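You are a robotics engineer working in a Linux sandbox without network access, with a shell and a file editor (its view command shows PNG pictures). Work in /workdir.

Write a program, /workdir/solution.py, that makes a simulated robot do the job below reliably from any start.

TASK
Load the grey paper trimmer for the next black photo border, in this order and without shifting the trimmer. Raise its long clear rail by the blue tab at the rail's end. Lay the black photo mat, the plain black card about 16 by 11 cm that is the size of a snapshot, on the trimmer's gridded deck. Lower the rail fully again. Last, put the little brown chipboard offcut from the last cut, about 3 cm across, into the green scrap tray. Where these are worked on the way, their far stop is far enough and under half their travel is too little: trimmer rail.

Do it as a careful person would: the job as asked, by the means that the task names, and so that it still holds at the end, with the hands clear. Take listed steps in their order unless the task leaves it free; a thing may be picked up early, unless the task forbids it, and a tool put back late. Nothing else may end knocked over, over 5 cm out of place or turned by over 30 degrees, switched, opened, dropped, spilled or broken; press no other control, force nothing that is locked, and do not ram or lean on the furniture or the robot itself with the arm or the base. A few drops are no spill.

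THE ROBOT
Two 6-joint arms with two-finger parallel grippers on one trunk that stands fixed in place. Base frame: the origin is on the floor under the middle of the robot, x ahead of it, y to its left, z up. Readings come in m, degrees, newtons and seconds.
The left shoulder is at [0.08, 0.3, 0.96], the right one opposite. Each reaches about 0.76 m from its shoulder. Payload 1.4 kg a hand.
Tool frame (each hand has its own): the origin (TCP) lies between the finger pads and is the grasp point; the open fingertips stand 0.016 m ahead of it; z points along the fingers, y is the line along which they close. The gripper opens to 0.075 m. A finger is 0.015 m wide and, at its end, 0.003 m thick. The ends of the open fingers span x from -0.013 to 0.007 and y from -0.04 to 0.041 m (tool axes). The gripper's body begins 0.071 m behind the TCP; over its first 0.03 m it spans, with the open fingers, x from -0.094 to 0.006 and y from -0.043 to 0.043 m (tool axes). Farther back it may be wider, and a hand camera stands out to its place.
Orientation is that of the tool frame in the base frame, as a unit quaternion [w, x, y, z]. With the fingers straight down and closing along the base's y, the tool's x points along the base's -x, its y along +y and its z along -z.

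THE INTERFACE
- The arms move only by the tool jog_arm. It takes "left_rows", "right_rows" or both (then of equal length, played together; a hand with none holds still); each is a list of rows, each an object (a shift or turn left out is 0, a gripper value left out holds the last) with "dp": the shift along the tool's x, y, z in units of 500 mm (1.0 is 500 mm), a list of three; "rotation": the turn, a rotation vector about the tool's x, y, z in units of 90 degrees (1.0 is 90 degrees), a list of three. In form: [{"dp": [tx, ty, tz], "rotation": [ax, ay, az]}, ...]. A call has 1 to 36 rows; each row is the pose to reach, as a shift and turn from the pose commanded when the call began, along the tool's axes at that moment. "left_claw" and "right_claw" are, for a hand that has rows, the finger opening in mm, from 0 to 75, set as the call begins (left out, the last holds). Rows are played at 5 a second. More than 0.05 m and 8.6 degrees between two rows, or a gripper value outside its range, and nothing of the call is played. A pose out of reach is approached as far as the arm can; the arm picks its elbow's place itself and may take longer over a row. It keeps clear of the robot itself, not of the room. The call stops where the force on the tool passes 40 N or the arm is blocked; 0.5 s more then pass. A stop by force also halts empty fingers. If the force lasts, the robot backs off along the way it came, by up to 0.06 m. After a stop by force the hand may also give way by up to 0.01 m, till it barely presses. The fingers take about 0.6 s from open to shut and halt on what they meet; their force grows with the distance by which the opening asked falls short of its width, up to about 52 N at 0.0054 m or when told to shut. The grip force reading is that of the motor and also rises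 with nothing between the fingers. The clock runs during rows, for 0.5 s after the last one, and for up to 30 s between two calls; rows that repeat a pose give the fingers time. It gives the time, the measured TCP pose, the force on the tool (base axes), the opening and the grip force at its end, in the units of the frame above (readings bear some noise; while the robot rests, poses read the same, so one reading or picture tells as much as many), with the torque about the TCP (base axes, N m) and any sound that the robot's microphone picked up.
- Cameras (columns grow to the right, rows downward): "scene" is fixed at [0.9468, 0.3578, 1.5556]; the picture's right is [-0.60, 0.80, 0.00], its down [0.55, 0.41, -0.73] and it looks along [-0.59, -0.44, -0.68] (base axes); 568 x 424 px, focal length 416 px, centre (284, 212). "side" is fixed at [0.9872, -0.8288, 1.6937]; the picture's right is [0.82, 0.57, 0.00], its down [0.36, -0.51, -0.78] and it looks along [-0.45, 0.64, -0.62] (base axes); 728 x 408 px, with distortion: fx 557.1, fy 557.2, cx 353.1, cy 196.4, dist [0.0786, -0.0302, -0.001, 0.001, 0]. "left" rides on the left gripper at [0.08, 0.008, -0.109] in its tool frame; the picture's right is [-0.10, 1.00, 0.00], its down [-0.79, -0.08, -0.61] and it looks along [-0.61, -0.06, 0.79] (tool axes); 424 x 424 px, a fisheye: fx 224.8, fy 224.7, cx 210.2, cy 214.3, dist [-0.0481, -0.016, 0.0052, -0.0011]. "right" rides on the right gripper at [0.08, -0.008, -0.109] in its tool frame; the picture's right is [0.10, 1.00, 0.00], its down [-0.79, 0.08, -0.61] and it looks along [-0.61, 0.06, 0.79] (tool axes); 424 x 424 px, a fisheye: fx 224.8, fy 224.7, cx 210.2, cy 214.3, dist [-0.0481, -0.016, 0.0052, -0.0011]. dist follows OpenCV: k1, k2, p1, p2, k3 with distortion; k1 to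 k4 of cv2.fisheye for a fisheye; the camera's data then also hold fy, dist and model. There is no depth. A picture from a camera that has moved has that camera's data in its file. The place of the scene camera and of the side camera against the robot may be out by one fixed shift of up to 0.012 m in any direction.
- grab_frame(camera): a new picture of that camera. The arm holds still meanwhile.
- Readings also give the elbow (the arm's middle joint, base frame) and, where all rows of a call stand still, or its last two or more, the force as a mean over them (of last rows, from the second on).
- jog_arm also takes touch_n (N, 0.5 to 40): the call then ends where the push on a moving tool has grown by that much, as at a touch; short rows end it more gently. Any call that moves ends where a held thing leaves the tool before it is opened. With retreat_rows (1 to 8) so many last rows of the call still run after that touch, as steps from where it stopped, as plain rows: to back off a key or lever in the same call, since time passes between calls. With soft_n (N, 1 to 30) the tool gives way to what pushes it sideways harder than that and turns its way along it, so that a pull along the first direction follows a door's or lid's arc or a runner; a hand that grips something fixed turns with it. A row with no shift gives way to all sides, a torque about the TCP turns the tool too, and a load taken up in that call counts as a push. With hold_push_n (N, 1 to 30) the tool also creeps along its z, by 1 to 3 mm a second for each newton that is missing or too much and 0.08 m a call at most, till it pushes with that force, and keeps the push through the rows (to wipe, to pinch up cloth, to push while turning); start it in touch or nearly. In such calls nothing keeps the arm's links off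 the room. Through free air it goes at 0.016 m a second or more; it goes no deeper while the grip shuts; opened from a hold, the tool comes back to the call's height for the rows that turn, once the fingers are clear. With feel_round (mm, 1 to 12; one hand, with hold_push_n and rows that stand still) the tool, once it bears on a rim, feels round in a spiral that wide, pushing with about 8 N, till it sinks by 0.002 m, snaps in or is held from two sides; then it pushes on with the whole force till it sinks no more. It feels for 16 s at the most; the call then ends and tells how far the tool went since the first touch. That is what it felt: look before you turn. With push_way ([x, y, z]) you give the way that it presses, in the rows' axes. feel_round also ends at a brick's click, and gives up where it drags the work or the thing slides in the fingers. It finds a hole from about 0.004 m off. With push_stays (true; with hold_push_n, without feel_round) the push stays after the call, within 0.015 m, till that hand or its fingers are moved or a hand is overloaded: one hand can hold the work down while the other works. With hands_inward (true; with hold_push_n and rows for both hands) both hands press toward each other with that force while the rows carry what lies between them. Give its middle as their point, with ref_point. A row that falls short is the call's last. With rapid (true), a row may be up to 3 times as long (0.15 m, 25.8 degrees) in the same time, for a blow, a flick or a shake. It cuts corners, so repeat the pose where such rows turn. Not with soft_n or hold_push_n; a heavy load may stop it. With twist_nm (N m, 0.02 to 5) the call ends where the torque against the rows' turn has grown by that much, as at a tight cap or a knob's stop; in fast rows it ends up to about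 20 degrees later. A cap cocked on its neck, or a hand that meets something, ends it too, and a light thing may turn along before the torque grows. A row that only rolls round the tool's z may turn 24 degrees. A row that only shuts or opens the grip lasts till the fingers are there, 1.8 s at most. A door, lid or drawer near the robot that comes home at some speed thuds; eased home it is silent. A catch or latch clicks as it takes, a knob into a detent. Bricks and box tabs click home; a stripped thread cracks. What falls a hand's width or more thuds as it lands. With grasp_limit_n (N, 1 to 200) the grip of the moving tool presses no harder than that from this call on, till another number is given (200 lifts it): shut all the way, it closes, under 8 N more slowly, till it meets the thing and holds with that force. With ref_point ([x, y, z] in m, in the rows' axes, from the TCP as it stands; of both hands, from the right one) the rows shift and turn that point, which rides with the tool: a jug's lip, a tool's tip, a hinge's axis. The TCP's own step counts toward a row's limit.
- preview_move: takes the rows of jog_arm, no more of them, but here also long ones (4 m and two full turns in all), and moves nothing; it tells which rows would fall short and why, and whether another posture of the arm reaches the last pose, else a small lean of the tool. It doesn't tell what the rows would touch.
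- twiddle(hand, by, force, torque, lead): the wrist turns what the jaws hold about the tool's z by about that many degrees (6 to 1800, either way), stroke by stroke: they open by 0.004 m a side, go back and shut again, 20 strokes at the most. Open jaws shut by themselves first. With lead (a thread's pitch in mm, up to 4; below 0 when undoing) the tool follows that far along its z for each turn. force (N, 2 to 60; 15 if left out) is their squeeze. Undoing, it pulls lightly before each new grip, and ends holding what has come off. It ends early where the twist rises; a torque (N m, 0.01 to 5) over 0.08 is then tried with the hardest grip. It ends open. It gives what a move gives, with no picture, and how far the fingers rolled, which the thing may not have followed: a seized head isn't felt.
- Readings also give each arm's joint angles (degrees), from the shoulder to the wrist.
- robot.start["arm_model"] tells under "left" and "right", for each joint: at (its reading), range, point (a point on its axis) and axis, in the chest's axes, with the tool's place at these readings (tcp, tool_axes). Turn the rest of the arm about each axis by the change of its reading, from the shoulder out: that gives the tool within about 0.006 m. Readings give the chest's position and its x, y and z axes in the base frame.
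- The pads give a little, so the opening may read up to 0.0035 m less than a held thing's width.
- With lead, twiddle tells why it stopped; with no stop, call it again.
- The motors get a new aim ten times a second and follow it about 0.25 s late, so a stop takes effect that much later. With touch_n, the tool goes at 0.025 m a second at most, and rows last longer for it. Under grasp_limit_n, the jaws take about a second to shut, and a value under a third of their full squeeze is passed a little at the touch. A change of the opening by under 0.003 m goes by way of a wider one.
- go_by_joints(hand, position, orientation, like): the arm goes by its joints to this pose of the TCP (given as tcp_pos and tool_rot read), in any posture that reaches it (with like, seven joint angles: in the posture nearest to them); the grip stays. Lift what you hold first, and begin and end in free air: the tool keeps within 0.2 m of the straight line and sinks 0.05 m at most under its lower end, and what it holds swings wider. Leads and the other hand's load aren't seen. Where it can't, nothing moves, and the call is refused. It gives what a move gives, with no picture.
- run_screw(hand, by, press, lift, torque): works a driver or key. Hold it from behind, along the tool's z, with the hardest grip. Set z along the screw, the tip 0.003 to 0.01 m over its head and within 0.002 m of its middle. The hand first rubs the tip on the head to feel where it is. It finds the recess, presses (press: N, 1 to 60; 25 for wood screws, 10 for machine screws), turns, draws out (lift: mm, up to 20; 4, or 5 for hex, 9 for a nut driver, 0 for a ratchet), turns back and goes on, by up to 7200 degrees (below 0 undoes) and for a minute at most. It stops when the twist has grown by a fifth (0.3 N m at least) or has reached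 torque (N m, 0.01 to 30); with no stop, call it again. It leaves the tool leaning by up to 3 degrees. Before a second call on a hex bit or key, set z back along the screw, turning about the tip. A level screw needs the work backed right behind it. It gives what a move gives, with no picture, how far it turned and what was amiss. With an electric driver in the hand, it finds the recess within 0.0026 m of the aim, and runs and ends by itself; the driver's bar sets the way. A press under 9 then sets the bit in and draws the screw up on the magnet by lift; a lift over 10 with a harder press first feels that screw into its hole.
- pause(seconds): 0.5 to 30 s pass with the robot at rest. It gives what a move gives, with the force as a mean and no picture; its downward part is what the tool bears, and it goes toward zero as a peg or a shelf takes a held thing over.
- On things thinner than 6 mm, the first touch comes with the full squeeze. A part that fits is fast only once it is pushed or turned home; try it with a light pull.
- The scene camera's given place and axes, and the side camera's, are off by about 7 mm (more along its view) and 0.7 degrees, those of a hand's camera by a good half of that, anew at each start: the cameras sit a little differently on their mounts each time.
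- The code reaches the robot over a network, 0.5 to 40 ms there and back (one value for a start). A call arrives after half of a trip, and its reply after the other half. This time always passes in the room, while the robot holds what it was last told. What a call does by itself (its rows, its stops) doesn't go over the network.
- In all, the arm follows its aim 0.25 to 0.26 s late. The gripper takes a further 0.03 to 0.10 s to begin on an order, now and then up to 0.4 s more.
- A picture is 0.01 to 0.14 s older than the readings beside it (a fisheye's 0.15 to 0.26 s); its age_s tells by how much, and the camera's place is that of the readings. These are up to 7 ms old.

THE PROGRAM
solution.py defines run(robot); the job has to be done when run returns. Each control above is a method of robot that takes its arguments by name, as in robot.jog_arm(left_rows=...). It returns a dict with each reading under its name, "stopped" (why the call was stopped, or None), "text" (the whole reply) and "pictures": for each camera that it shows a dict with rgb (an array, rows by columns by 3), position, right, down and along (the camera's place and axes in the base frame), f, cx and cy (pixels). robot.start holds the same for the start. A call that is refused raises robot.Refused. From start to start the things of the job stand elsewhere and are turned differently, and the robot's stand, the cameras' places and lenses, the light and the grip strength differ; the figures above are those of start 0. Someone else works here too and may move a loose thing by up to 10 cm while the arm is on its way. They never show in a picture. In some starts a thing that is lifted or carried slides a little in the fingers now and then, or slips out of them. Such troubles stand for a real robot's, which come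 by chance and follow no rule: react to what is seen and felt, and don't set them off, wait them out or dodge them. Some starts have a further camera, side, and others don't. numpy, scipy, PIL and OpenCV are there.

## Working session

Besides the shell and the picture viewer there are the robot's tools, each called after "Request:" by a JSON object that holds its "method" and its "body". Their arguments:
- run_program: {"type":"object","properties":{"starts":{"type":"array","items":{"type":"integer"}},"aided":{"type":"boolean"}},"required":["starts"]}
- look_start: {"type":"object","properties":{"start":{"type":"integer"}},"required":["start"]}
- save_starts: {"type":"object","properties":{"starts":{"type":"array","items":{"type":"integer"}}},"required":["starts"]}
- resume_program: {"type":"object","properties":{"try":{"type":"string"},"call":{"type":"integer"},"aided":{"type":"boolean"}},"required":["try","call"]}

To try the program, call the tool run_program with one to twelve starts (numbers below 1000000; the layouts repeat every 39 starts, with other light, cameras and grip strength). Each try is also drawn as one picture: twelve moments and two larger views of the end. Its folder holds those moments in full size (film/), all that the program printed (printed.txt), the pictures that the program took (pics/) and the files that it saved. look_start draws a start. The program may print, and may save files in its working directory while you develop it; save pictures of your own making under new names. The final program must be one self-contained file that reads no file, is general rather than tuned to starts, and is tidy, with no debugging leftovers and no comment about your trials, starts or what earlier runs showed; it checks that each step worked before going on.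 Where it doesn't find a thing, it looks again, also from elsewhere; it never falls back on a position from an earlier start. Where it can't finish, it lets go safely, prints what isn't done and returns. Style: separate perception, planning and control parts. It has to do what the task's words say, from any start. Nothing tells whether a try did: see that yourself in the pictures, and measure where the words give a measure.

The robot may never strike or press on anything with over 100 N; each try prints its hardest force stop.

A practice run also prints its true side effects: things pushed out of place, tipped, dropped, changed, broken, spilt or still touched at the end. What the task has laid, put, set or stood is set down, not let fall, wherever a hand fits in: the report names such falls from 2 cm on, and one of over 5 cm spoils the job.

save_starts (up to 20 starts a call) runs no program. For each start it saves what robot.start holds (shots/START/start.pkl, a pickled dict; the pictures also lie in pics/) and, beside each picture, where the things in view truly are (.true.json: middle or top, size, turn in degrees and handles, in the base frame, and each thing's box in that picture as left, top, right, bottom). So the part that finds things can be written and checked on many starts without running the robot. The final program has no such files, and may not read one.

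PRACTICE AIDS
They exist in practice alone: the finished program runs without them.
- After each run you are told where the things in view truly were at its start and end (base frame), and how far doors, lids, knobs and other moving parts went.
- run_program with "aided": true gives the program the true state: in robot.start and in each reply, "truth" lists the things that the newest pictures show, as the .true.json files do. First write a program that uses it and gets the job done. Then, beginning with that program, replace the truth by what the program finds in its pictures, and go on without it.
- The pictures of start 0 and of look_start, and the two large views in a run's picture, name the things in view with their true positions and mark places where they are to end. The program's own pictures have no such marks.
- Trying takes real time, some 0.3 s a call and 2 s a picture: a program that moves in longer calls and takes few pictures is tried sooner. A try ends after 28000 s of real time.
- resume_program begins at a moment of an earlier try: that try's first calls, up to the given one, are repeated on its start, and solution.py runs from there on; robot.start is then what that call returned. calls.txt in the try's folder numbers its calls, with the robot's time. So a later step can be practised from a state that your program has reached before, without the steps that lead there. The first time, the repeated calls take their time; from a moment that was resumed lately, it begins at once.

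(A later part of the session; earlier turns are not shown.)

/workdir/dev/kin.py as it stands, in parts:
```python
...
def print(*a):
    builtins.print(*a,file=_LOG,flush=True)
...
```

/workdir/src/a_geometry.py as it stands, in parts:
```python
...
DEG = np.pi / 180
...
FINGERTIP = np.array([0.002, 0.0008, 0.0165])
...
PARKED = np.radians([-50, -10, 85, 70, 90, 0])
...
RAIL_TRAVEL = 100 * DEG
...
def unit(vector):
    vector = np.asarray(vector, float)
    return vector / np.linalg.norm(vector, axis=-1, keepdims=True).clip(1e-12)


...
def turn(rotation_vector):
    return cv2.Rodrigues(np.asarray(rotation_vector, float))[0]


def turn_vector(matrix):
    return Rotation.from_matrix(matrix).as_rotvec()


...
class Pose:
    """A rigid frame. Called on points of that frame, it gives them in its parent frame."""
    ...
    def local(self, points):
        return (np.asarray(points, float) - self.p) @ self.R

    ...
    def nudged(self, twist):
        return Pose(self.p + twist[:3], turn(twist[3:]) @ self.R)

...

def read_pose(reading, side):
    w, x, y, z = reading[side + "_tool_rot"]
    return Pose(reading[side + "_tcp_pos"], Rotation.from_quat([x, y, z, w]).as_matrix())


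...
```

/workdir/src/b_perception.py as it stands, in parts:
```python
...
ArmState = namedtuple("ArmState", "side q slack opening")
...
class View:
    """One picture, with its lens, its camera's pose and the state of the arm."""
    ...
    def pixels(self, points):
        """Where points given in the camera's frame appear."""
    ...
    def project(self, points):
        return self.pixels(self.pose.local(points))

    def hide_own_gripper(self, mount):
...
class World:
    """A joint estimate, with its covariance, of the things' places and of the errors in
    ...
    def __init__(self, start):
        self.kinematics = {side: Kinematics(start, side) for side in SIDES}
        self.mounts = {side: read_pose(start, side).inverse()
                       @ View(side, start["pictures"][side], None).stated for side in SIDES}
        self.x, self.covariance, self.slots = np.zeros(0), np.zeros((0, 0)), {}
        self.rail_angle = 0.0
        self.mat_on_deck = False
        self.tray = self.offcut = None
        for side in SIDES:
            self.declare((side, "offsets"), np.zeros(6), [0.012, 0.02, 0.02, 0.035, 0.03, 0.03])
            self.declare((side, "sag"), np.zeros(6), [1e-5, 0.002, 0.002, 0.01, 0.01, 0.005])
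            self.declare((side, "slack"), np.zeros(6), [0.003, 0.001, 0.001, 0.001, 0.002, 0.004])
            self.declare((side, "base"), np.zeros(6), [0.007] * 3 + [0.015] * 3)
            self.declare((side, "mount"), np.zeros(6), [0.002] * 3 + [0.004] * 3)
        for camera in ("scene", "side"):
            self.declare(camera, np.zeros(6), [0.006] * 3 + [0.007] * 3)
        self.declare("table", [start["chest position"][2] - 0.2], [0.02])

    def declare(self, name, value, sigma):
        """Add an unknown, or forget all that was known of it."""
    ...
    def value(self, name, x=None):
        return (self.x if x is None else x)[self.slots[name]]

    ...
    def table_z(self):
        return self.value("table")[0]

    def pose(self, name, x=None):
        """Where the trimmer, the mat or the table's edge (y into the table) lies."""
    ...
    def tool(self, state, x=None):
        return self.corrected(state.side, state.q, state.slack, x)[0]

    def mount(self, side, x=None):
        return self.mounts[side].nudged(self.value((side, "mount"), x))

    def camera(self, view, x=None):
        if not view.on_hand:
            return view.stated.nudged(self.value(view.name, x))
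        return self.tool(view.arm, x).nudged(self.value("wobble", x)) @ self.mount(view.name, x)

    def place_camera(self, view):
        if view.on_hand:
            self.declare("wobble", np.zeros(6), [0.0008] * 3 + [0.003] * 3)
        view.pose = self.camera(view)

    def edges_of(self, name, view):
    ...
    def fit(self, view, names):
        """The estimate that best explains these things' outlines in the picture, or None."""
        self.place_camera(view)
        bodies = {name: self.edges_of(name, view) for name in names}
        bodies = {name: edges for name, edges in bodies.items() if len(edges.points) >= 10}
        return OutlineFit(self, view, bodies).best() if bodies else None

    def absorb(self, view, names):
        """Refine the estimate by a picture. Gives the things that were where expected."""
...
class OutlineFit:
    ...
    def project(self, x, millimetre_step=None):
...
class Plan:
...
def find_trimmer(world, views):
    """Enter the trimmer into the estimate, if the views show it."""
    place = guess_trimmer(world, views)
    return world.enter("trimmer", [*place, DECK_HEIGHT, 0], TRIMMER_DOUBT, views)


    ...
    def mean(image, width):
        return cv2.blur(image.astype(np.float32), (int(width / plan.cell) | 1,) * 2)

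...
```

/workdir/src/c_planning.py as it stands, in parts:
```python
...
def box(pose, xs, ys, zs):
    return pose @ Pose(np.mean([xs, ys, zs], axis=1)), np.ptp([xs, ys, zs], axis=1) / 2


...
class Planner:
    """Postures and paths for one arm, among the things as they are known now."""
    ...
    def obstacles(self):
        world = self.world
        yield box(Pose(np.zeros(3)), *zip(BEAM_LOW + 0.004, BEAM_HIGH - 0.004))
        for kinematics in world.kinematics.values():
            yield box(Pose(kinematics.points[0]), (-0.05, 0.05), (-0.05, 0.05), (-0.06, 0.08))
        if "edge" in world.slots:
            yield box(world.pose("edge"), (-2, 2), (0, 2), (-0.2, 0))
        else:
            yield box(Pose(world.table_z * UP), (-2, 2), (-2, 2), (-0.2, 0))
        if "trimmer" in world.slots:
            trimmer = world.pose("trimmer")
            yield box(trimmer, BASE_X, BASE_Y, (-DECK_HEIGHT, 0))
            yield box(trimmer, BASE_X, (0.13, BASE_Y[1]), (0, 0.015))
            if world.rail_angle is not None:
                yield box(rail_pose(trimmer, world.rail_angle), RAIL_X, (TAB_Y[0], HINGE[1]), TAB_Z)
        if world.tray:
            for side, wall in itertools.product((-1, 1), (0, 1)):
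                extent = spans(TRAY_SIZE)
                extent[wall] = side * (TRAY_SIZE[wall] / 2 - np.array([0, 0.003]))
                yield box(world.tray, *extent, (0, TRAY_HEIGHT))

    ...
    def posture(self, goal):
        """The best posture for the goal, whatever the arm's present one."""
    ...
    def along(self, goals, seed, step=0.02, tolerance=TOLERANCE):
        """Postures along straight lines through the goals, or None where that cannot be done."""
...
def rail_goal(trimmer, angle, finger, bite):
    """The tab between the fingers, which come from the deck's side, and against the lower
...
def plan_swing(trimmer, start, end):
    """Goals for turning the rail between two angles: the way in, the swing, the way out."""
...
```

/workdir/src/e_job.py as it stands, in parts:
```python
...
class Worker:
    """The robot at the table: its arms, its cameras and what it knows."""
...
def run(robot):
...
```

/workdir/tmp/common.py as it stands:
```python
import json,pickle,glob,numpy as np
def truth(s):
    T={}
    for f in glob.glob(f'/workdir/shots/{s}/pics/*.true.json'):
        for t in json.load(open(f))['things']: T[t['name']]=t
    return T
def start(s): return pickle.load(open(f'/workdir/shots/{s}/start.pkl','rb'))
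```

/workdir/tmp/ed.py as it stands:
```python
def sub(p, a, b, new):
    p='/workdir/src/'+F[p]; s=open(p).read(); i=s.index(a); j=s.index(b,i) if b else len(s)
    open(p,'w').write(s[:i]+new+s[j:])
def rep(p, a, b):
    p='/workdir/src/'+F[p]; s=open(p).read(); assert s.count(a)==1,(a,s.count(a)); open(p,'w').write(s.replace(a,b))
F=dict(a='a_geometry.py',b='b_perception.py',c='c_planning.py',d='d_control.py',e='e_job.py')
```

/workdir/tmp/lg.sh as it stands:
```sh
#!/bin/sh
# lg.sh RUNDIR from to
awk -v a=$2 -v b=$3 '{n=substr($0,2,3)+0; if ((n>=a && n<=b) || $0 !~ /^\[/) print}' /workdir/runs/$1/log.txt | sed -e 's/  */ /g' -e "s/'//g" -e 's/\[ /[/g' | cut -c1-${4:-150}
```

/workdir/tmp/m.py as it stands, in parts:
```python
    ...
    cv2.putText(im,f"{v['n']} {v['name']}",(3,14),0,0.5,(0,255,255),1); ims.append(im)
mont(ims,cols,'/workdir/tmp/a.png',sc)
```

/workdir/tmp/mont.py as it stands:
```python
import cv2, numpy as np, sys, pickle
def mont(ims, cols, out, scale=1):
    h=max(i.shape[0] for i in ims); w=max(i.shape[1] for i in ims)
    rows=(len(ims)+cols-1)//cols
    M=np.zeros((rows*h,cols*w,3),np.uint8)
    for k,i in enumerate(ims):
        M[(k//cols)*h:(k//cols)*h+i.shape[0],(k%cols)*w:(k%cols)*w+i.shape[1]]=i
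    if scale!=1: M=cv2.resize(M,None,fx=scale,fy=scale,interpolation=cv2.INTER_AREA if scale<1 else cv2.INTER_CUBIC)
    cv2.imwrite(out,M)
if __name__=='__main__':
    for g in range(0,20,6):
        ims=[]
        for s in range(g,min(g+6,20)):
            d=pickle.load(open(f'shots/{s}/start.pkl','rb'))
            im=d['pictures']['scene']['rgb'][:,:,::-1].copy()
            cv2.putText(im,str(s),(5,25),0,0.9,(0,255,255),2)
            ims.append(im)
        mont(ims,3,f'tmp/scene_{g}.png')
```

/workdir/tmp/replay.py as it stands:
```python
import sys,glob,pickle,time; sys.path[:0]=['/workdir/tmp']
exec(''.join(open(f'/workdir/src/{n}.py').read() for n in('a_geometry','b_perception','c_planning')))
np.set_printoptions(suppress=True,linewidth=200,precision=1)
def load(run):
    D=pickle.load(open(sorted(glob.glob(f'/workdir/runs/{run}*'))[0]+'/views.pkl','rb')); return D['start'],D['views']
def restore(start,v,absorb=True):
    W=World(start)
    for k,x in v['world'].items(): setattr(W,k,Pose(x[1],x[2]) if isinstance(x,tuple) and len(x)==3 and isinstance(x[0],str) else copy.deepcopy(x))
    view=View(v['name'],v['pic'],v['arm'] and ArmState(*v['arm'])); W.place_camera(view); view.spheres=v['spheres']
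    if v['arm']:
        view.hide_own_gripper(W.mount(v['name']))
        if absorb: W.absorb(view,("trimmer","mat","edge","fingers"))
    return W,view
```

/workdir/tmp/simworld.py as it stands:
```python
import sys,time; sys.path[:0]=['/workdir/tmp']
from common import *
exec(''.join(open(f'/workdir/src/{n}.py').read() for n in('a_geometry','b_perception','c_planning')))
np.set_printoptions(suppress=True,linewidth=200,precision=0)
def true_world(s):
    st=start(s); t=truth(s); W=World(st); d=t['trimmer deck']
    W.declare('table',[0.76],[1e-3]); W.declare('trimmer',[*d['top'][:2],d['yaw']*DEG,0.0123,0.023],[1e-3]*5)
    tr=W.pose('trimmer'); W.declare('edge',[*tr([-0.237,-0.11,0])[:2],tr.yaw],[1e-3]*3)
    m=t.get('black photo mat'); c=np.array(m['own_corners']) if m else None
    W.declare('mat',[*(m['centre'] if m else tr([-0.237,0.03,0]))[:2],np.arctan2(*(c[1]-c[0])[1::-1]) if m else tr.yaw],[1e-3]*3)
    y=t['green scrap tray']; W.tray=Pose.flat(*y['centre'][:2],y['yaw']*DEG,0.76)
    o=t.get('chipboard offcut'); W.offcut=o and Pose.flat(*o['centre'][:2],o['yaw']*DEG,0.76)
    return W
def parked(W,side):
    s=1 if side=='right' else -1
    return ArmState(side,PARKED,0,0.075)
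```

```bash
cd /workdir/tmp; cat > ov.py <<'EOF'
from replay import *
from mont import mont
start,V=load(sys.argv[1]); ims=[]
for n in map(int,sys.argv[2:]):
    v=[v for v in V if v['n']==n][0]; W,view=restore(start,v)
    im=cv2.resize((255*(v['pic']['rgb'][...,::-1]/255)**0.7).astype(np.uint8),None,fx=2,fy=2,interpolation=cv2.INTER_CUBIC)
    for name in ("trimmer","mat","edge","fingers"):
        if name in W.slots or (name=="fingers" and view.on_hand):
            e=W.edges_of(name,view)
            px=view.pixels(W.mount('left').local(e.points)) if name=="fingers" else view.project(W.pose(name)(e.points))
            for p in px: cv2.circle(im,tuple(np.round(2*p+0.5).astype(int).tolist()),1,(0,0,255),-1)
    cv2.putText(im,str(n),(3,24),0,0.8,(0,255,255),2); ims.append(im)
    f=W.fit(view,[k for k in ("trimmer","mat","edge","fingers") if k in W.slots or (k=="fingers" and view.on_hand)])
    print(n,'mount',W.value(('left','mount'))*1e3,'off',W.value(('left','offsets'))/DEG,'tab',W.table_z.round(4),f and {k:round(float(a),2) for k,a in f.agreement.items()})
mont(ims,3,'/workdir/tmp/a.png',0.7)
EOF
python ov.py 047_start240 6 8 10 12 16 57
```

```text
6 mount [-0.8  0.5 -0.1 -0.3 -0.5 -0.2] off [0. 0. 0. 0. 0. 0.] tab 0.76 {'fingers': 0.55}
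8 mount [-0.7  0.5 -0.5 -0.  -0.6 -0. ] off [-0.1 -0.6  0.2  0.6  0.1 -0.1] tab 0.7616 {'trimmer': 0.5, 'fingers': 0.52}
10 mount [-0.7  0.5 -0.5 -0.3 -0.5  0. ] off [-0.  -0.6  0.   0.8  0.4 -0.2] tab 0.7621 {'trimmer': 0.81, 'fingers': 0.64}
12 mount [-0.7  0.5 -0.5 -0.3 -0.5  0. ] off [-0.  -0.6  0.   0.8  0.4 -0.2] tab 0.7621 {'trimmer': 0.5, 'fingers': 0.48}
16 mount [-0.5  0.6 -1.   0.4 -1.1  0.2] off [ 0.  -1.  -0.1  0.9  0.4 -0.3] tab 0.7627 {'trimmer': 0.55, 'mat': 0.23, 'fingers': 0.43}
57 mount [-0.8  0.6  0.1 -0.4 -1.   0.2] off [-0.  -1.2 -0.2  0.4  0.7 -0.6] tab 0.7613 {'trimmer': 0.58, 'mat': 0.28, 'edge': 0.0, 'fingers': 0.31}
```

View /workdir/tmp/a.png

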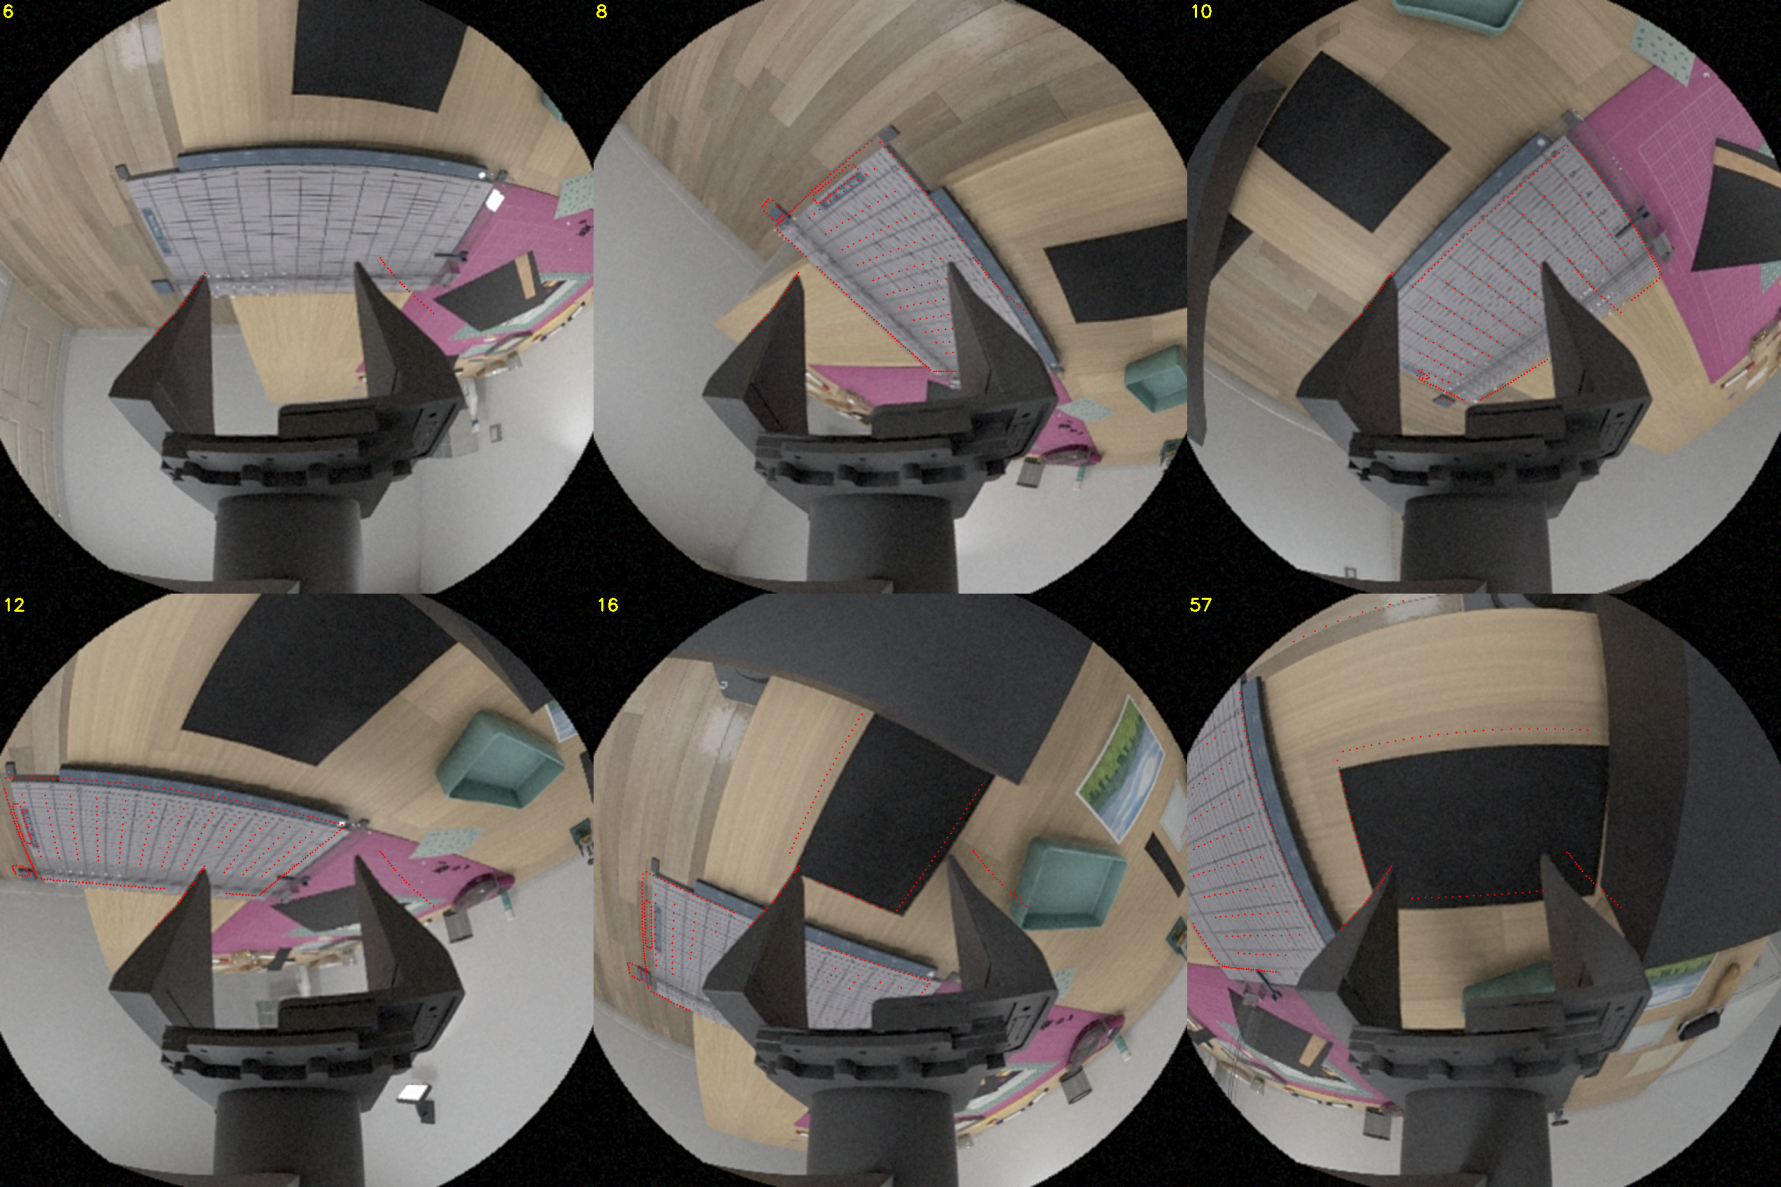

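```bash
cd /workdir; cat runs/047_start240/pics/000_left.json; echo; cat runs/047_start230/pics/000_left.json; echo; python - <<'EOF'
import glob,json,numpy as np
R={}
for p in glob.glob('runs/*/pics/000_left.json')+glob.glob('shots/*/pics/*left.json'):
    j=json.load(open(p)); s=p.split('/')[1].split('start')[-1]
    R[s]=(j['f'],j.get('fy'),j['cx'],j['cy'],j.get('dist'),j.get('model'))
L=sorted(R.items(),key=lambda x:x[1][0]); print(len(L))
for x in L[:4]+L[-4:]: print(x)
print(R['240'])
EOF
```

```text
{"position": [0.3175, 0.309, 0.9959], "right": [0.1066, 0.9943, 0.0085], "down": [0.7857, -0.0895, 0.6121], "along": [0.6093, -0.0586, -0.7907], "f": 224.8, "cx": 210.2, "cy": 214.3, "fy": 224.7, "dist": [-0.0481, -0.016, 0.0052, -0.0011], "model": "fisheye", "age_s": 0.24}
{"position": [0.3155, 0.3082, 0.9971], "right": [0.106, 0.9944, 0.0067], "down": [0.7868, -0.0879, 0.611], "along": [0.6081, -0.0595, -0.7916], "f": 224.8, "cx": 210.2, "cy": 214.3, "fy": 224.7, "dist": [-0.0481, -0.016, 0.0052, -0.0011], "model": "fisheye", "age_s": 0.194}
80
('8', (224.8, 224.7, 210.2, 214.3, [-0.0481, -0.016, 0.0052, -0.0011], 'fisheye'))
('240', (224.8, 224.7, 210.2, 214.3, [-0.0481, -0.016, 0.0052, -0.0011], 'fisheye'))
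('71', (224.8, 224.7, 210.2, 214.3, [-0.0481, -0.016, 0.0052, -0.0011], 'fisheye'))
('13', (224.8, 224.7, 210.2, 214.3, [-0.0481, -0.016, 0.0052, -0.0011], 'fisheye'))
('4', (224.8, 224.7, 210.2, 214.3, [-0.0481, -0.016, 0.0052, -0.0011], 'fisheye'))
('38', (224.8, 224.7, 210.2, 214.3, [-0.0481, -0.016, 0.0052, -0.0011], 'fisheye'))
('28', (224.8, 224.7, 210.2, 214.3, [-0.0481, -0.016, 0.0052, -0.0011], 'fisheye'))
('34', (224.8, 224.7, 210.2, 214.3, [-0.0481, -0.016, 0.0052, -0.0011], 'fisheye'))
(224.8, 224.7, 210.2, 214.3, [-0.0481, -0.016, 0.0052, -0.0011], 'fisheye')
```

```bash
cd /workdir/tmp; cat > mt.py <<'EOF'
from replay import *
import os
runs=[os.path.basename(os.path.dirname(p)) for p in sorted(glob.glob('/workdir/runs/*/views.pkl'))]
runs=list({r.split('_')[1]:r for r in runs if r[:3] not in('042','043','044','045')}.values())
M=[]
for r in runs:
    start,V=load(r); w=V[-1]['world']
    if ('left','mount') not in w['slots'] or len(V)<20: continue
    m=w['x'][w['slots'][('left','mount')]]; R=World(start).mounts['left'].R
    sc=w['x'][w['slots']['scene']]; Rs=View('scene',start['pictures']['scene'],None).stated.R
    M.append((r,np.r_[m[:3]@R*1e3,m[3:]@R/DEG, sc[:3]@Rs*1e3, sc[3:]@Rs/DEG, w['x'][w['slots'][('left','offsets')]]/DEG]))
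A=np.array([m for _,m in M]); np.set_printoptions(precision=2)
print(len(A)); print(A.mean(0)); print(A.std(0)); print(A.min(0)); print(A.max(0))
print(np.sort(A[:,2]).round(1)); print(np.sort(np.linalg.norm(A[:,:2],axis=1)).round(1))
EOF
python mt.py
```

```text
Traceback (most recent call last):
  File "/workdir/tmp/mt.py", line 9, in <module>
    m=w['x'][w['slots'][('left','mount')]]; R=World(start).mounts['left'].R
                                              ~~~~~^^^^^^^
  File "<string>", line 374, in __init__
KeyError: 'right'
```

```bash
cd /workdir/tmp; sed -i "s/or len(V)<20: continue/or len(V)<20 or len(start['pictures'])<3: continue/" mt.py; python mt.py
```

```text
49
[ 1.08 -0.31 -0.39 -0.14 -0.07  0.   -0.82  0.14  1.84 -0.11  0.02  0.06 -0.11 -0.35  0.27  0.38 -0.54 -0.36]
[2.15 2.02 3.59 0.21 0.15 0.19 2.73 2.91 3.62 0.31 0.24 0.27 0.19 0.42 0.39 2.14 1.43 1.84]
[-4.84 -4.4  -6.87 -0.6  -0.34 -0.47 -5.52 -6.5  -6.37 -0.82 -0.37 -0.5  -0.54 -1.65 -1.18 -2.87 -3.56 -4.37]
[ 4.65  4.54  8.15  0.41  0.33  0.5   7.06  7.01 10.14  0.57  0.52  0.81  0.35  0.96  0.89  4.7   2.35  3.5 ]
[-6.9 -6.3 -6.3 -5.6 -5.2 -5.1 -4.2 -4.1 -3.6 -3.4 -3.3 -3.3 -2.9 -2.7 -2.7 -2.6 -2.4 -2.1 -1.7 -1.3 -1.3 -1.  -1.  -1.  -0.9 -0.9 -0.7 -0.1  0.1  0.5  0.6  0.8  0.8  1.   1.5  1.6  2.4  2.5  2.5
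  3.1  3.1  3.6  4.1  4.5  4.7  4.8  4.9  8.1  8.2]
[1.  1.1 1.1 1.1 1.2 1.3 1.3 1.8 1.8 1.9 1.9 1.9 2.  2.1 2.2 2.2 2.2 2.2 2.2 2.3 2.4 2.4 2.6 2.7 2.8 2.8 2.8 2.9 2.9 3.3 3.4 3.5 3.5 3.5 3.6 3.7 3.8 3.9 4.1 4.3 4.4 4.5 4.6 4.6 4.7 4.8 4.8 5.2 5.3]
```

```bash
cd /workdir/tmp; cat > noside.py <<'EOF'
_init0 = Worker.__init__
def _i0(self, robot): _init0(self, robot); self.fixed_cameras = ["scene"]
Worker.__init__ = _i0
EOF
cat > sv.py <<'EOF'
from replay import *
from multiprocessing import Pool
import os
SCALE=float(sys.argv[1])
def mk(W,v,dq):
    arm=v['arm'] and ArmState(*v['arm']); arm=arm and arm._replace(q=arm.q+dq)
    view=View(v['name'],v['pic'],arm); W.place_camera(view); view.spheres=v['spheres']
    if v['arm']: view.hide_own_gripper(W.mount('left'))
    return view
def one(run):
    start,V=load(run); w=V[-1]['world']
    if len(V)<20 or len(start['pictures'])<3: return
    S=[v for v in V[:4] if v['name']=='scene' and 'trimmer' not in v['world']['slots']]
    if len(S)<2: return
    W=World(start); rng=np.random.default_rng(int(run.split('start')[1])); dq=np.zeros(6); e=np.zeros(3)
    if SCALE:
        m=W.mounts['left']; d=w['x'][w['slots'][('left','mount')]]
        m=m.nudged(d) if int(run[:3])<48 else m@Pose(np.zeros(3)).nudged(d)
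        e=SCALE*unit(rng.normal(size=3))*[0.0022,0.0022,0.0045]
        W.mounts['left']=m@Pose(e,turn(rng.normal(size=3)*0.004))
        dq=w['x'][w['slots'][('left','offsets')]]*[0,0,0,1,1,1]+np.r_[0,0,0,SCALE*unit(rng.normal(size=3))*np.radians([2.1,1.5,1.8])]
    views=[mk(W,v,dq) for v in S]; H=[v for v in V if v['name']=='left'][:5]; A=[]
    for i,v in enumerate(H):
        view=mk(W,v,dq); W.absorb(view,["trimmer","fingers"])
        if i==0 and not find_trimmer(W,views+[view]): return (0,run,'NO')
        f=W.fit(view,["trimmer","fingers"]); A.append([f.agreement.get('trimmer',0),f.agreement['fingers']])
    A=np.array(A)
    return (np.median(A,0).min().round(2).item(),run,(A.T*100).round().astype(int).tolist(),(e*1e3).round().tolist(),(W.value(('left','mount'))[:3]*1e3).round(1).tolist())
runs=[os.path.basename(os.path.dirname(p)) for p in sorted(glob.glob('/workdir/runs/*/views.pkl'))]
runs=list({r.split('_')[1]:r for r in runs if r[:3] not in('042','043','044','045') and not (SCALE and r=='047_start240')}.values())
with Pool(2) as p: R=[r for r in p.map(one,runs,1) if r]
R.sort(); print(len(R)); [print(*r) for r in R[:int(sys.argv[2])]]; print([r[0] for r in R])
EOF
time python sv.py 0 4; python sv.py 3 3
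```

```text
49
0.5 036_start81 [[94, 57, 93, 88, 75], [52, 50, 50, 50, 50]] [0.0, 0.0, 0.0] [-4.0, 2.8, 0.3]
0.55 038_start132 [[97, 99, 97, 95, 96], [43, 55, 67, 50, 57]] [0.0, 0.0, 0.0] [2.4, 2.2, 0.5]
0.55 047_start240 [[97, 50, 81, 50, 95], [55, 52, 64, 48, 64]] [0.0, 0.0, 0.0] [-0.7, 0.5, -0.6]
0.55 047_start249 [[97, 98, 53, 96, 97], [60, 64, 52, 52, 55]] [0.0, 0.0, 0.0] [3.3, -1.5, -0.6]
[0.5, 0.55, 0.55, 0.55, 0.57, 0.9, 0.91, 0.92, 0.92, 0.92, 0.92, 0.92, 0.93, 0.93, 0.93, 0.93, 0.93, 0.93, 0.93, 0.93, 0.93, 0.94, 0.94, 0.94, 0.94, 0.94, 0.95, 0.95, 0.95, 0.95, 0.95, 0.95, 0.96, 0.96, 0.96, 0.96, 0.96, 0.96, 0.96, 0.96, 0.96, 0.97, 0.97, 0.97, 0.97, 0.97, 0.97, 0.97, 0.97]
Still running in the background as job /tmp/bash_jobs.1000/6618f950d3c4 (pid 10891).
real	5m21.833s
user	10m34.745s
sys	0m1.978s
```

```bash
kill -- -$(cat /tmp/bash_jobs.1000/6618f950d3c4/pid); cd /workdir/tmp; cat > e1.py <<'EOF'
from ed import *
rep('b','''np.zeros(6), [0.002] * 3 + [0.004] * 3)''','''np.zeros(6), [0.0028, 0.0028, 0.0055] + [0.004] * 3)''')
rep('b','''self.declare(camera, np.zeros(6), [0.006] * 3 + [0.007] * 3)''','''self.declare(camera, np.zeros(6), [0.006, 0.006, 0.01] + [0.007] * 3)''')
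rep('b','''        return self.mounts[side].nudged(self.value((side, "mount"), x))''','''        return self.mounts[side] @ ORIGIN.nudged(self.value((side, "mount"), x))''')
rep('b','''            return view.stated.nudged(self.value(view.name, x))''','''            return view.stated @ ORIGIN.nudged(self.value(view.name, x))''')
rep('a','''def read_pose(''','''ORIGIN = Pose(np.zeros(3))


def read_pose(''')
rep('c','''box(Pose(np.zeros(3)), *zip''','''box(ORIGIN, *zip''')
EOF
python e1.py; cat > fg.py <<'EOF'
from replay import *
from multiprocessing import Pool
import os
def mk(W,v):
    view=View(v['name'],v['pic'],ArmState(*v['arm'])); W.place_camera(view); view.hide_own_gripper(W.mount('left'))
    return view
def one(run):
    start,V=load(run)
    if len(V)<20 or len(start['pictures'])<3: return
    H=[v for v in V if v['name']=='left'][:5]
    W=World(start); A=[]
    for v in H:
        view=mk(W,v); A.append(round(100*W.fit(view,['fingers']).agreement['fingers'])); W.absorb(view,['fingers'])
    m=W.mount('left'); est=W.value(('left','mount'))[:3]*1e3; rng=np.random.default_rng(1); B=[]
    for sc in (2,2,2,3,3,3,4,4,4):
        W=World(start); W.mounts['left']=m@Pose(sc*unit(rng.normal(size=3))*[0.0022,0.0022,0.0045],turn(rng.normal(size=3)*0.004))
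        B.append(round(100*W.fit(mk(W,H[0]),['fingers']).agreement['fingers']))
    return (A[0],run,A,B,est.round(1).tolist())
runs=[os.path.basename(os.path.dirname(p)) for p in sorted(glob.glob('/workdir/runs/*/views.pkl'))]
runs=list({r.split('_')[1]:r for r in runs if r[:3] not in('042','043','044','045')}.values())
with Pool(2) as p: R=[r for r in p.map(one,runs,1) if r]
R.sort(); print(len(R)); [print(*r) for r in R[:5]+[r for r in R if r[1].endswith(('240','t81','249','132'))]]; B=np.array([r[3] for r in R]); print((B<75).sum(0)); print(np.std([r[4] for r in R],0))
print(np.histogram(B,np.arange(0,106,5))[0])
EOF
time python fg.py
```

```text
49
98 020_start15 [98, 88, 100, 100, 100] [98, 100, 98, 100, 100, 100, 83, 93, 98] [0.9, 0.8, 5.7]
98 037_start46 [98, 88, 100, 95, 100] [100, 98, 100, 100, 100, 100, 86, 98, 100] [1.0, 1.5, 5.0]
98 037_start60 [98, 90, 100, 100, 100] [100, 100, 100, 100, 100, 100, 81, 100, 100] [-4.9, 0.5, -1.8]
98 047_start255 [98, 95, 100, 100, 100] [98, 98, 100, 100, 100, 100, 90, 98, 98] [0.9, -2.0, -1.1]
100 010_start13 [100, 90, 100, 100, 100] [100, 100, 100, 100, 100, 100, 88, 100, 98] [0.2, -2.0, 0.3]
100 036_start81 [100, 100, 100, 100, 100] [100, 100, 100, 100, 100, 100, 95, 100, 100] [-0.3, 3.8, 10.7]
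100 038_start132 [100, 95, 100, 100, 100] [100, 100, 100, 100, 100, 100, 90, 100, 100] [5.1, -5.6, -1.4]
100 047_start240 [100, 100, 100, 100, 100] [100, 100, 100, 100, 100, 100, 81, 95, 100] [6.6, -1.7, -9.6]
100 047_start249 [100, 95, 100, 98, 100] [98, 100, 100, 100, 100, 98, 81, 93, 100] [1.1, -3.6, -9.7]
[0 0 0 0 0 0 2 0 1]
[2.4 2.1 4.2]
[  0   0   0   0   0   0   0   1   0   0   0   0   1   1   0   3  18  16  12  43 346]
real	1m23.194s
user	2m31.038s
sys	0m4.556s
```

```bash
cd /workdir/tmp; sed -i "s/not (SCALE and r=='047_start240')/not (SCALE and r.split('start')[1] in ('240','249','81','132'))/" sv.py; timeout 570 python sv.py 3 7
```

```text
45
0 032_start0 NO
0.9 032_start8 [[96, 97, 94, 87, 97], [100, 90, 90, 90, 100]] [-4.0, -3.0, -7.0] [5.6, 3.2, 6.9]
0.9 047_start230 [[97, 98, 96, 89, 98], [98, 90, 90, 90, 100]] [1.0, -3.0, -12.0] [-1.1, 2.8, 11.9]
0.91 036_start105 [[93, 97, 91, 84, 90], [98, 95, 100, 98, 100]] [-0.0, 4.0, 11.0] [0.7, -3.9, -10.4]
0.91 036_start106 [[92, 97, 91, 89, 91], [100, 90, 100, 100, 100]] [5.0, 2.0, 6.0] [-6.0, -2.5, -5.2]
0.92 012_start2 [[92, 97, 90, 85, 93], [100, 93, 100, 98, 100]] [2.0, -5.0, -8.0] [-2.3, 4.4, 6.5]
0.92 032_start41 [[95, 98, 91, 89, 92], [100, 93, 100, 76, 100]] [-6.0, 1.0, -0.0] [6.8, -1.4, 0.0]
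[0, 0.9, 0.9, 0.91, 0.91, 0.92, 0.92, 0.92, 0.92, 0.92, 0.93, 0.93, 0.93, 0.93, 0.93, 0.93, 0.93, 0.93, 0.93, 0.94, 0.94, 0.94, 0.94, 0.95, 0.95, 0.95, 0.95, 0.95, 0.95, 0.95, 0.95, 0.96, 0.96, 0.96, 0.96, 0.96, 0.96, 0.96, 0.96, 0.96, 0.96, 0.97, 0.97, 0.97, 0.97]
```

```bash
cd /workdir; tmp/lg.sh 047_start230 5 37 150 | grep -v "absorb left [me] \|absorb scene\|travel"; grep "TRUE trimmer" runs/047_start230/log.txt
```

```text
[6 10] absorb left tmef -> f 
[6 10] absorb left t -> t [-7.6 10.1 25. ]
[6 10] find_trimmer => True 4.7s
[8 18] absorb left tmef -> tf [1. 0. 4.5]
[10 24] absorb left tmef -> tf [1.8 -3. 0.2]
[12 29] absorb left tmef -> tf [-1.6 -0.8 1.6]
[14 33] absorb left tmef -> tf [0.4 0.3 -0.1]
[14 33] find_tray => True 1.1s
[14 33] find_mat => True 2.2s
[16 39] absorb left tmef -> tmf [0.4 0.3 0.1]
[16 39] find_mat => True 0.8s
[16 39] find_table_edge => True 6.8s
[16 39] offcut_candidates => ((0.025, P[-361.5 101.3] 175)) 1.0s
[18 50] absorb left tmef -> tmef [0.1 -0.3 -0.3]
[20 56] absorb left tmef -> tef [-0.7 -0. -1.5]
[21 56] measure_rail => 0.005 0.2s
[23 60] turn_rail>grip l tip [68. -218.8 65. ] miss [-0.6 -0.8 -2.2] F [-4.0, 3.9, 0.3] w 28.3 0.2 
[24 63] turn_rail>trace l tip [68.7 -216.5 8.1] miss [0.2 0.1 0.8] F [-3.4, 3.5, 2.1] w 28.3 0.0 
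[25 63] absorb left tmef -> tef [-0.6 0.1 -0.3]
[26 65] turn_rail>approach>trace l tip [66.9 -199.2 5. ] miss [-1.6 -0.6 -2.6] F [2.6, -4.6, -3.9] w 28.3 0.1 
[27 67] turn_rail>approach>trace l tip [68.6 -185.1 6.4] miss [-1.3 -0.6 -3.4] F [1.1, -3.8, -3.1] w 28.3 0.1 
[28 76] turn_rail>trace l tip [63.1 -36.3 316.6] miss [9.3 -282.7 -64.8] F [-6.1, 3.1, -2.2] w 28.3 0.1 
[29 84] turn_rail>trace l tip [53.1 220.6 390.5] miss [4.7 -25.6 9.2] F [3.9, -0.1, 1.9] w 28.3 0.1 
[30 86] turn_rail>trace l tip [48.3 247.4 385.3] miss [0.8 -2. 3.8] F [2.2, 0.7, 1.4] w 28.3 0.3 
[31 88] turn_rail>grip l tip [48.8 247.7 379.8] miss [1.3 -1.6 -2.2] F [0.2, 0.9, -0.2] w 56.1 0.0 
[32 93] turn_rail>trace l tip [-15.9 236.2 380.3] miss [1.1 0.4 -3.2] F [8.4, 0.0, -0.5] w 56.1 0.2 
[34 101] locate_rail>look_at>grip l tip [-75. -61.5 109.9] miss [1.5 0.5 0.8] F [0.8, -0.2, 0.4] w 75.0 0.1 
[35 101] TRUE trimmer rail {now: 100.0}
[35 101] absorb left tmef -> tmef [-0.5 -0.1 -0.3]
[37 106] absorb left tmef -> f [-0. 0. -0.]
[  1     0]    TRUE trimmer rail {'now': -0.0}
[  1     0]    TRUE trimmer deck {'top': [0.599, 0.009, 0.771], 'yaw': -45.0}
[ 35   101]    TRUE trimmer rail {'now': 100.0}
[ 88   263]    TRUE trimmer rail {'now': 0.1}
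[ 88   263]    TRUE trimmer deck {'top': [0.602, 0.007, 0.771], 'yaw': -44.0}
```

```bash
cd /workdir; tmp/lg.sh 047_start230 72 92 150 | grep -v "absorb left [me] \|absorb scene"; for d in runs/04[167]_*; do echo -n "$d " | cut -c6-| tr '\n' ' '; grep "TRUE trimmer deck" $d/log.txt | sed -E "s/.*top': \[([0-9.-]+), ([0-9.-]+),.*yaw': (.*)\}/\1 \2 \3 |/" | tr '\n' ' '; echo; done | tail -10
```

```text
[72 201] absorb left tmef -> tmef [-0.3 -0.1 -0.2]
[73 206] locate_rail>travel l tip [-30. 211.7 388.9] miss [0.6 -0.4 2.4] F [-6.5, -0.8, -0.5] w 74.5 0.0 
[74 206] absorb left tmef -> f [-0. -0. -0.]
[75 206] measure_rail => 1.747 0.1s
[76 208] turn_rail>travel l tip [-11.8 215.3 388.8] miss [0.8 -0.8 1.3] F [-0.1, -0.1, 0.6] w 74.5 0.1 
[77 209] turn_rail>trace l tip [-11.3 214.8 387.2] miss [0.1 0.4 -0.4] F [1.1, 0.5, 1.8] w 74.5 0.0 
[78 213] turn_rail>approach>trace l tip [32.6 219.9 392.9] miss [-0.8 0.2 2.3] F [-3.5, 0.8, -0.3] w 74.5 0.1 
[79 221] turn_rail>approach>trace l tip [60.3 221.6 390. ] miss [-4.6 -2. 16.2] F [2.6, -0.7, 1.1] w 74.5 0.0 
[80 229] turn_rail>approach>trace l tip [67.8 223.6 366.9] miss [2.2 -0.2 -7.7] F [-1.8, 1.1, 0.5] w 74.5 0.1 
[81 231] turn_rail>grip l tip [63.1 222.3 389. ] miss [-2.2 -1.2 15. ] F [1.7, 0.3, 1.4] w 28.3 0.7 
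[82 240] turn_rail>trace l tip [59. 95.8 393.5] miss [8.2 282. 371.1] F [0.6, 0.9, -0.4] w 28.1 0.0 
[83 248] turn_rail>trace l tip [64.6 -159.5 188.9] miss [5.1 29.6 168. ] F [-3.0, 3.1, 1.2] w 28.1 0.1 
[84 252] turn_rail>trace l tip [63.9 -198. 15.8] miss [1.4 -10. -2.7] F [-3.1, 3.8, 2.1] w 28.1 0.1 
[85 256] turn_rail>trace l tip [61.9 -215.1 65.4] miss [-0.6 -0. -4.4] F [3.5, -4.1, -2.8] w 28.1 0.0 
[86 261] locate_rail>look_at>travel l tip [-76.1 -65.4 109.2] miss [-0.2 -0.6 0.3] F [-1.5, -0.4, -1.8] w 28.1 0.0 
[87 263] locate_rail>look_at>grip l tip [-76. -65.2 109.7] miss [-0.1 -0.5 0.8] F [1.6, -1.8, -2.1] w 74.7 0.1 
[88 263] TRUE trimmer rail {now: 0.1}
[88 263] TRUE black photo mat {centre: [0.598, 0.003, 0.772], top_z: 0.774, yaw: -131, cz: [13, 9, 10, 14]}
[88 263] TRUE trimmer deck {top: [0.602, 0.007, 0.771], yaw: -44.0}
[88 263] absorb left tmef -> tmef [-2.5 0. -0.2]
[89 269] locate_rail>travel l tip [48.5 -215.1 66.6] miss [-0.1 -1. -0.4] F [0.7, 0.4, 2.7] w 74.7 0.1 
[90 269] absorb left tmef -> tmef [-0.6 0.2 -0. ]
[91 269] measure_rail => 0.009 0.1s
[92 277] locate_tray>look_at>travel l tip [-278.3 215.6 99. ] miss [0.7 -0.7 0.9] F [2.9, -0.3, 0.8] w 74.7 0.1 
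046_start200  0.528 0.009 -45.0 | 
046_start215  0.563 -0.026 -45.0 | 0.564 -0.027 -45.0 | 
046_start222  0.528 -0.061 -45.0 | 0.529 -0.062 -45.0 | 
046_start230  0.599 0.009 -45.0 | 
047_start230  0.599 0.009 -45.0 | 0.602 0.007 -44.0 | 
047_start234  0.563 -0.097 -45.0 | 0.564 -0.098 -45.0 | 
047_start240  0.467 0.38 0.0 | 0.468 0.381 0.0 | 0.469 0.381 0.0 | 
047_start249  0.417 0.43 0.0 | 0.418 0.433 0.0 | 
047_start255  0.467 0.43 0.0 | 
047_start71  0.528 -0.061 -45.0 | 0.528 -0.062 -45.0 | 
```

```bash
cd /workdir; ls runs/047_start230; sed -n 78,83p runs/047_start230/calls.txt | cut -c1-250; cd tmp; cat > t1.py <<'EOF'
from replay import *
from simworld import parked
start,V=load('047_start230'); v=[v for v in V if v['n']==74][0]
W,view=restore(start,v,False); W.rail_angle=RAIL_TRAVEL
P=Planner(W,'left',ArmState('right',PARKED,0,0.075)); T=W.pose('trimmer')
for a in (100,99,97):
  W.rail_angle=a*DEG; P=Planner(W,'left',ArmState('right',PARKED,0,0.075))
  wi,sw,wo=plan_swing(T,a*DEG,0); q=P.posture(wi[0]).q; W.rail_angle=None; P=Planner(W,'left',ArmState('right',PARKED,0,0.075))
  print(a)
  for p in P.along(wi+sw[:6],q)[:16 if a==100 else 6]: print(np.degrees(p.q),T.local(P.tool(p.q)(FINGERTIP))*1e3,round(p.cost,1))
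EOF
python t1.py
```

```text
calls.txt
film
film.png
log.txt
pics
printed.txt
solution.py
views.pkl
78 213.0 s jog_arm
79 221.2 s jog_arm
80 229.0 s jog_arm
81 231.1 s jog_arm
82 240.4 s jog_arm
83 248.2 s jog_arm
100Traceback (most recent call last):
  File "/workdir/tmp/t1.py", line 10, in <module>
    for p in P.along(wi+sw[:6],q)[:16 if a==100 else 6]: print(np.degrees(p.q),T.local(P.tool(p.q)(FINGERTIP))*1e3,round(p.cost,1))
             ~~~~~~~~~~~~~~~~~~~~^^^^^^^^^^^^^^^^^^^^^^
TypeError: 'NoneType' object is not subscriptable
```

```bash
cd /workdir/tmp; sed -i 's/P.along(wi+sw\[:6\],q)/P.along(wi+sw[:6],q,tolerance=0.01)/; s/round(p.cost,1))/round(p.cost,1),round(p.miss*1e3,1))/' t1.py; python t1.py
```

```text
100
[  0.  57.  41. -24.  48.  22.] [-12. 223. 370.] 1.3 0.0
[  2.  60.  38. -28.  55.  22.] [  8. 224. 371.] 2.1 0.0
[  5.  64.  35. -30.  63.  22.] [ 27. 226. 373.] 3.5 0.0
[  8.  68.  30. -30.  73.  20.] [ 46. 228. 374.] 6.0 0.0
[  9.  68.  28. -29.  75.  16.] [ 51. 228. 373.] 6.9 0.1
[ 10.  69.  26. -27.  77.  12.] [ 55. 229. 372.] 8.2 0.1
[ 12.  69.  26. -26.  83.   3.] [ 60. 230. 371.] 11.7 0.3
[ 13.  70.  26. -26.  80. -24.] [ 64. 231. 364.] 24.3 1.6
[ 13.  70.  26. -23.  77. -44.] [ 65. 232. 359.] 37.6 3.9
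[ 13.  70.  26. -25.  79. -34.] [ 67. 227. 362.] 30.1 2.4
[ 13.  70.  26. -28.  83. -14.] [ 67. 223. 368.] 18.2 1.4
[ 13.  70.  26. -28.  83.  -0.] [ 67. 219. 372.] 12.5 0.3
[ 11.  67.  30. -29.  73.  15.] [ 65. 197. 376.] 5.4 0.0
[ 11.  64.  34. -28.  66.  12.] [ 64. 176. 375.] 3.4 0.0
[ 11.  60.  37. -25.  60.   8.] [ 63. 156. 373.] 2.1 0.0
[ 12.  57.  40. -20.  57.   4.] [ 63. 137. 370.] 1.3 0.0
99
[  0.  56.  41. -22.  47.  20.] [-12. 216. 371.] 1.0 0.0
[  2.  59.  39. -26.  53.  21.] [  7. 217. 372.] 1.8 0.0
[  5.  63.  36. -29.  61.  21.] [ 27. 219. 373.] 3.0 0.0
[  8.  66.  31. -30.  70.  20.] [ 46. 221. 374.] 5.2 0.0
[  9.  68.  29. -29.  74.  15.] [ 53. 221. 374.] 6.5 0.0
[ 11.  70.  26. -28.  78.  11.] [ 60. 223. 373.] 8.5 0.1
97
[  1.  54.  42. -17.  45.  15.] [-12. 203. 371.] 0.7 0.0
[  3.  57.  40. -23.  50.  18.] [  7. 204. 372.] 1.3 0.0
[  5.  61.  38. -27.  57.  18.] [ 26. 205. 373.] 2.2 0.0
[  8.  64.  34. -29.  66.  18.] [ 46. 207. 375.] 3.9 0.0
[ 11.  69.  26. -29.  78.  15.] [ 66. 210. 376.] 7.3 0.1
[ 11.  67.  30. -29.  72.  14.] [ 65. 197. 376.] 5.4 0.0
```

```bash
cd /workdir/tmp; cat > t1.py <<'EOF'
from replay import *
for run in ('047_start230','047_start234','046_start215','041_start1051'):
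  start,V=load(run); v=[v for v in V if v['n']<74][-1]
  W,view=restore(start,v,False); W.rail_angle=None
  P=Planner(W,'left',ArmState('right',PARKED,0,0.075)); T=W.pose('trimmer'); print(run)
  for a,f,b in [(a,-1,0.01) for a in (100,98,96,94)]+[(100,1,b) for b in (0.017,0.013,0.01,0.007)]:
    g=rail_goal(T,a*DEG,f,b); p=P.posture(g); t=P.tool(p.q)
    print(' ',a,f,b,np.degrees(p.q),np.degrees(turn_vector(g.R.T@t.R)),round(p.cost,1),round(p.miss*1e3,1))
EOF
python t1.py
```

```text
047_start230
  100 -1 0.01 [ 10.9  70.7  26.  -27.9  93.3  21.4] [-35.9 -37.7  -3.1] 13.9 0.2
  98 -1 0.01 [  9.4  69.5  27.2 -28.1  82.7  18.9] [-28.6 -33.6  -0.2] 9.5 0.1
  96 -1 0.01 [  9.1  67.5  30.1 -28.7  77.2  17.3] [-24.6 -31.2   0.4] 7.4 0.0
  94 -1 0.01 [  9.   65.7  32.3 -28.5  72.6  15.4] [-21.2 -28.9   0.7] 5.8 0.0
  100 1 0.017 [ 12.4  70.6  26.  -21.1  76.3 -57.2] [-34.4  -7.6  73.1] 48.7 6.6
  100 1 0.013 [ 12.4  70.6  26.  -23.7  78.  -42.6] [-34.8 -13.5  59.6] 37.5 3.3
  100 1 0.01 [ 12.3  70.6  26.  -28.   83.8 -10.5] [-34.6 -26.2  29.1] 18.4 1.5
  100 1 0.007 [ 10.8  70.7  26.  -29.7  84.4  16.6] [-28.8 -35.1   4.1] 10.0 0.2
047_start234
  100 -1 0.01 [ 14.4  63.5  35.2 -32.4  69.9  21.7] [-13.5 -27.7   0.4] 3.4 0.0
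  98 -1 0.01 [ 14.8  61.9  36.6 -31.2  67.3  19.5] [-11.6 -25.8   0.5] 2.8 0.0
  96 -1 0.01 [ 15.4  60.3  37.8 -29.7  65.   17.1] [ -9.8 -23.9   0.6] 2.2 0.0
  94 -1 0.01 [ 16.   58.8  38.9 -27.7  63.1  14.5] [ -8.2 -22.1   0.6] 1.8 0.0
  100 1 0.017 [ 16.1  64.1  33.9 -33.2  69.3  21.1] [-11.2 -28.5   1.7] 3.0 0.0
  100 1 0.013 [ 15.5  62.8  35.5 -32.7  67.   21.3] [ -9.8 -27.    1.5] 2.6 0.0
  100 1 0.01 [ 15.   62.   36.5 -32.   65.4  21.3] [ -8.9 -25.9   1.5] 2.3 0.0
  100 1 0.007 [ 14.6  61.1  37.4 -31.2  63.9  21.2] [ -8.1 -24.7   1.4] 2.1 0.0
046_start215
  100 -1 0.01 [  8.3  62.1  36.6 -29.2  64.6  21.2] [-12.8 -26.    0.6] 3.0 0.0
  98 -1 0.01 [  8.7  60.4  37.8 -27.5  61.9  18.8] [-10.8 -23.9   0.7] 2.4 0.0
  96 -1 0.01 [  9.2  58.7  38.9 -25.4  59.5  16.1] [ -9.  -21.8   0.7] 1.9 0.0
  94 -1 0.01 [  9.8  57.   39.9 -23.   57.5  13.2] [ -7.4 -19.8   0.7] 1.4 0.0
  100 1 0.017 [  9.8  61.7  36.3 -29.3  63.2  20.7] [-10.  -25.8   1.7] 2.5 0.0
  100 1 0.013 [  9.3  60.8  37.3 -28.7  61.3  20.6] [ -9.  -24.6   1.6] 2.2 0.0
  100 1 0.01 [  8.9  60.1  38.  -27.9  60.1  20.5] [ -8.4 -23.6   1.5] 2.0 0.0
  100 1 0.007 [  8.5  59.6  38.6 -27.3  58.8  20.4] [ -7.7 -22.7   1.4] 1.8 0.0
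041_start1051
  100 -1 0.01 [  8.2  64.6  34.7 -28.9  68.3  24. ] [-16.7 -28.9   0.4] 4.4 0.0
  98 -1 0.01 [  8.5  63.   36.1 -27.9  64.9  21.9] [-14.2 -26.7   0.6] 3.5 0.0
  96 -1 0.01 [  8.8  61.3  37.4 -26.3  61.9  19.5] [-12.1 -24.6   0.7] 2.7 0.0
  94 -1 0.01 [  9.3  59.7  38.6 -24.3  59.4  16.9] [-10.  -22.5   0.8] 2.1 0.0
  100 1 0.017 [  9.8  65.   33.5 -29.5  67.3  23.4] [-14.1 -29.3   1.9] 3.8 0.0
  100 1 0.013 [  9.2  63.9  34.9 -29.2  65.   23.6] [-12.7 -28.    1.8] 3.3 0.0
  100 1 0.01 [  8.8  63.2  35.8 -28.8  63.4  23.7] [-11.7 -27.    1.7] 2.9 0.0
  100 1 0.007 [  8.3  62.5  36.6 -28.3  61.9  23.7] [-10.9 -26.    1.6] 2.7 0.0
```

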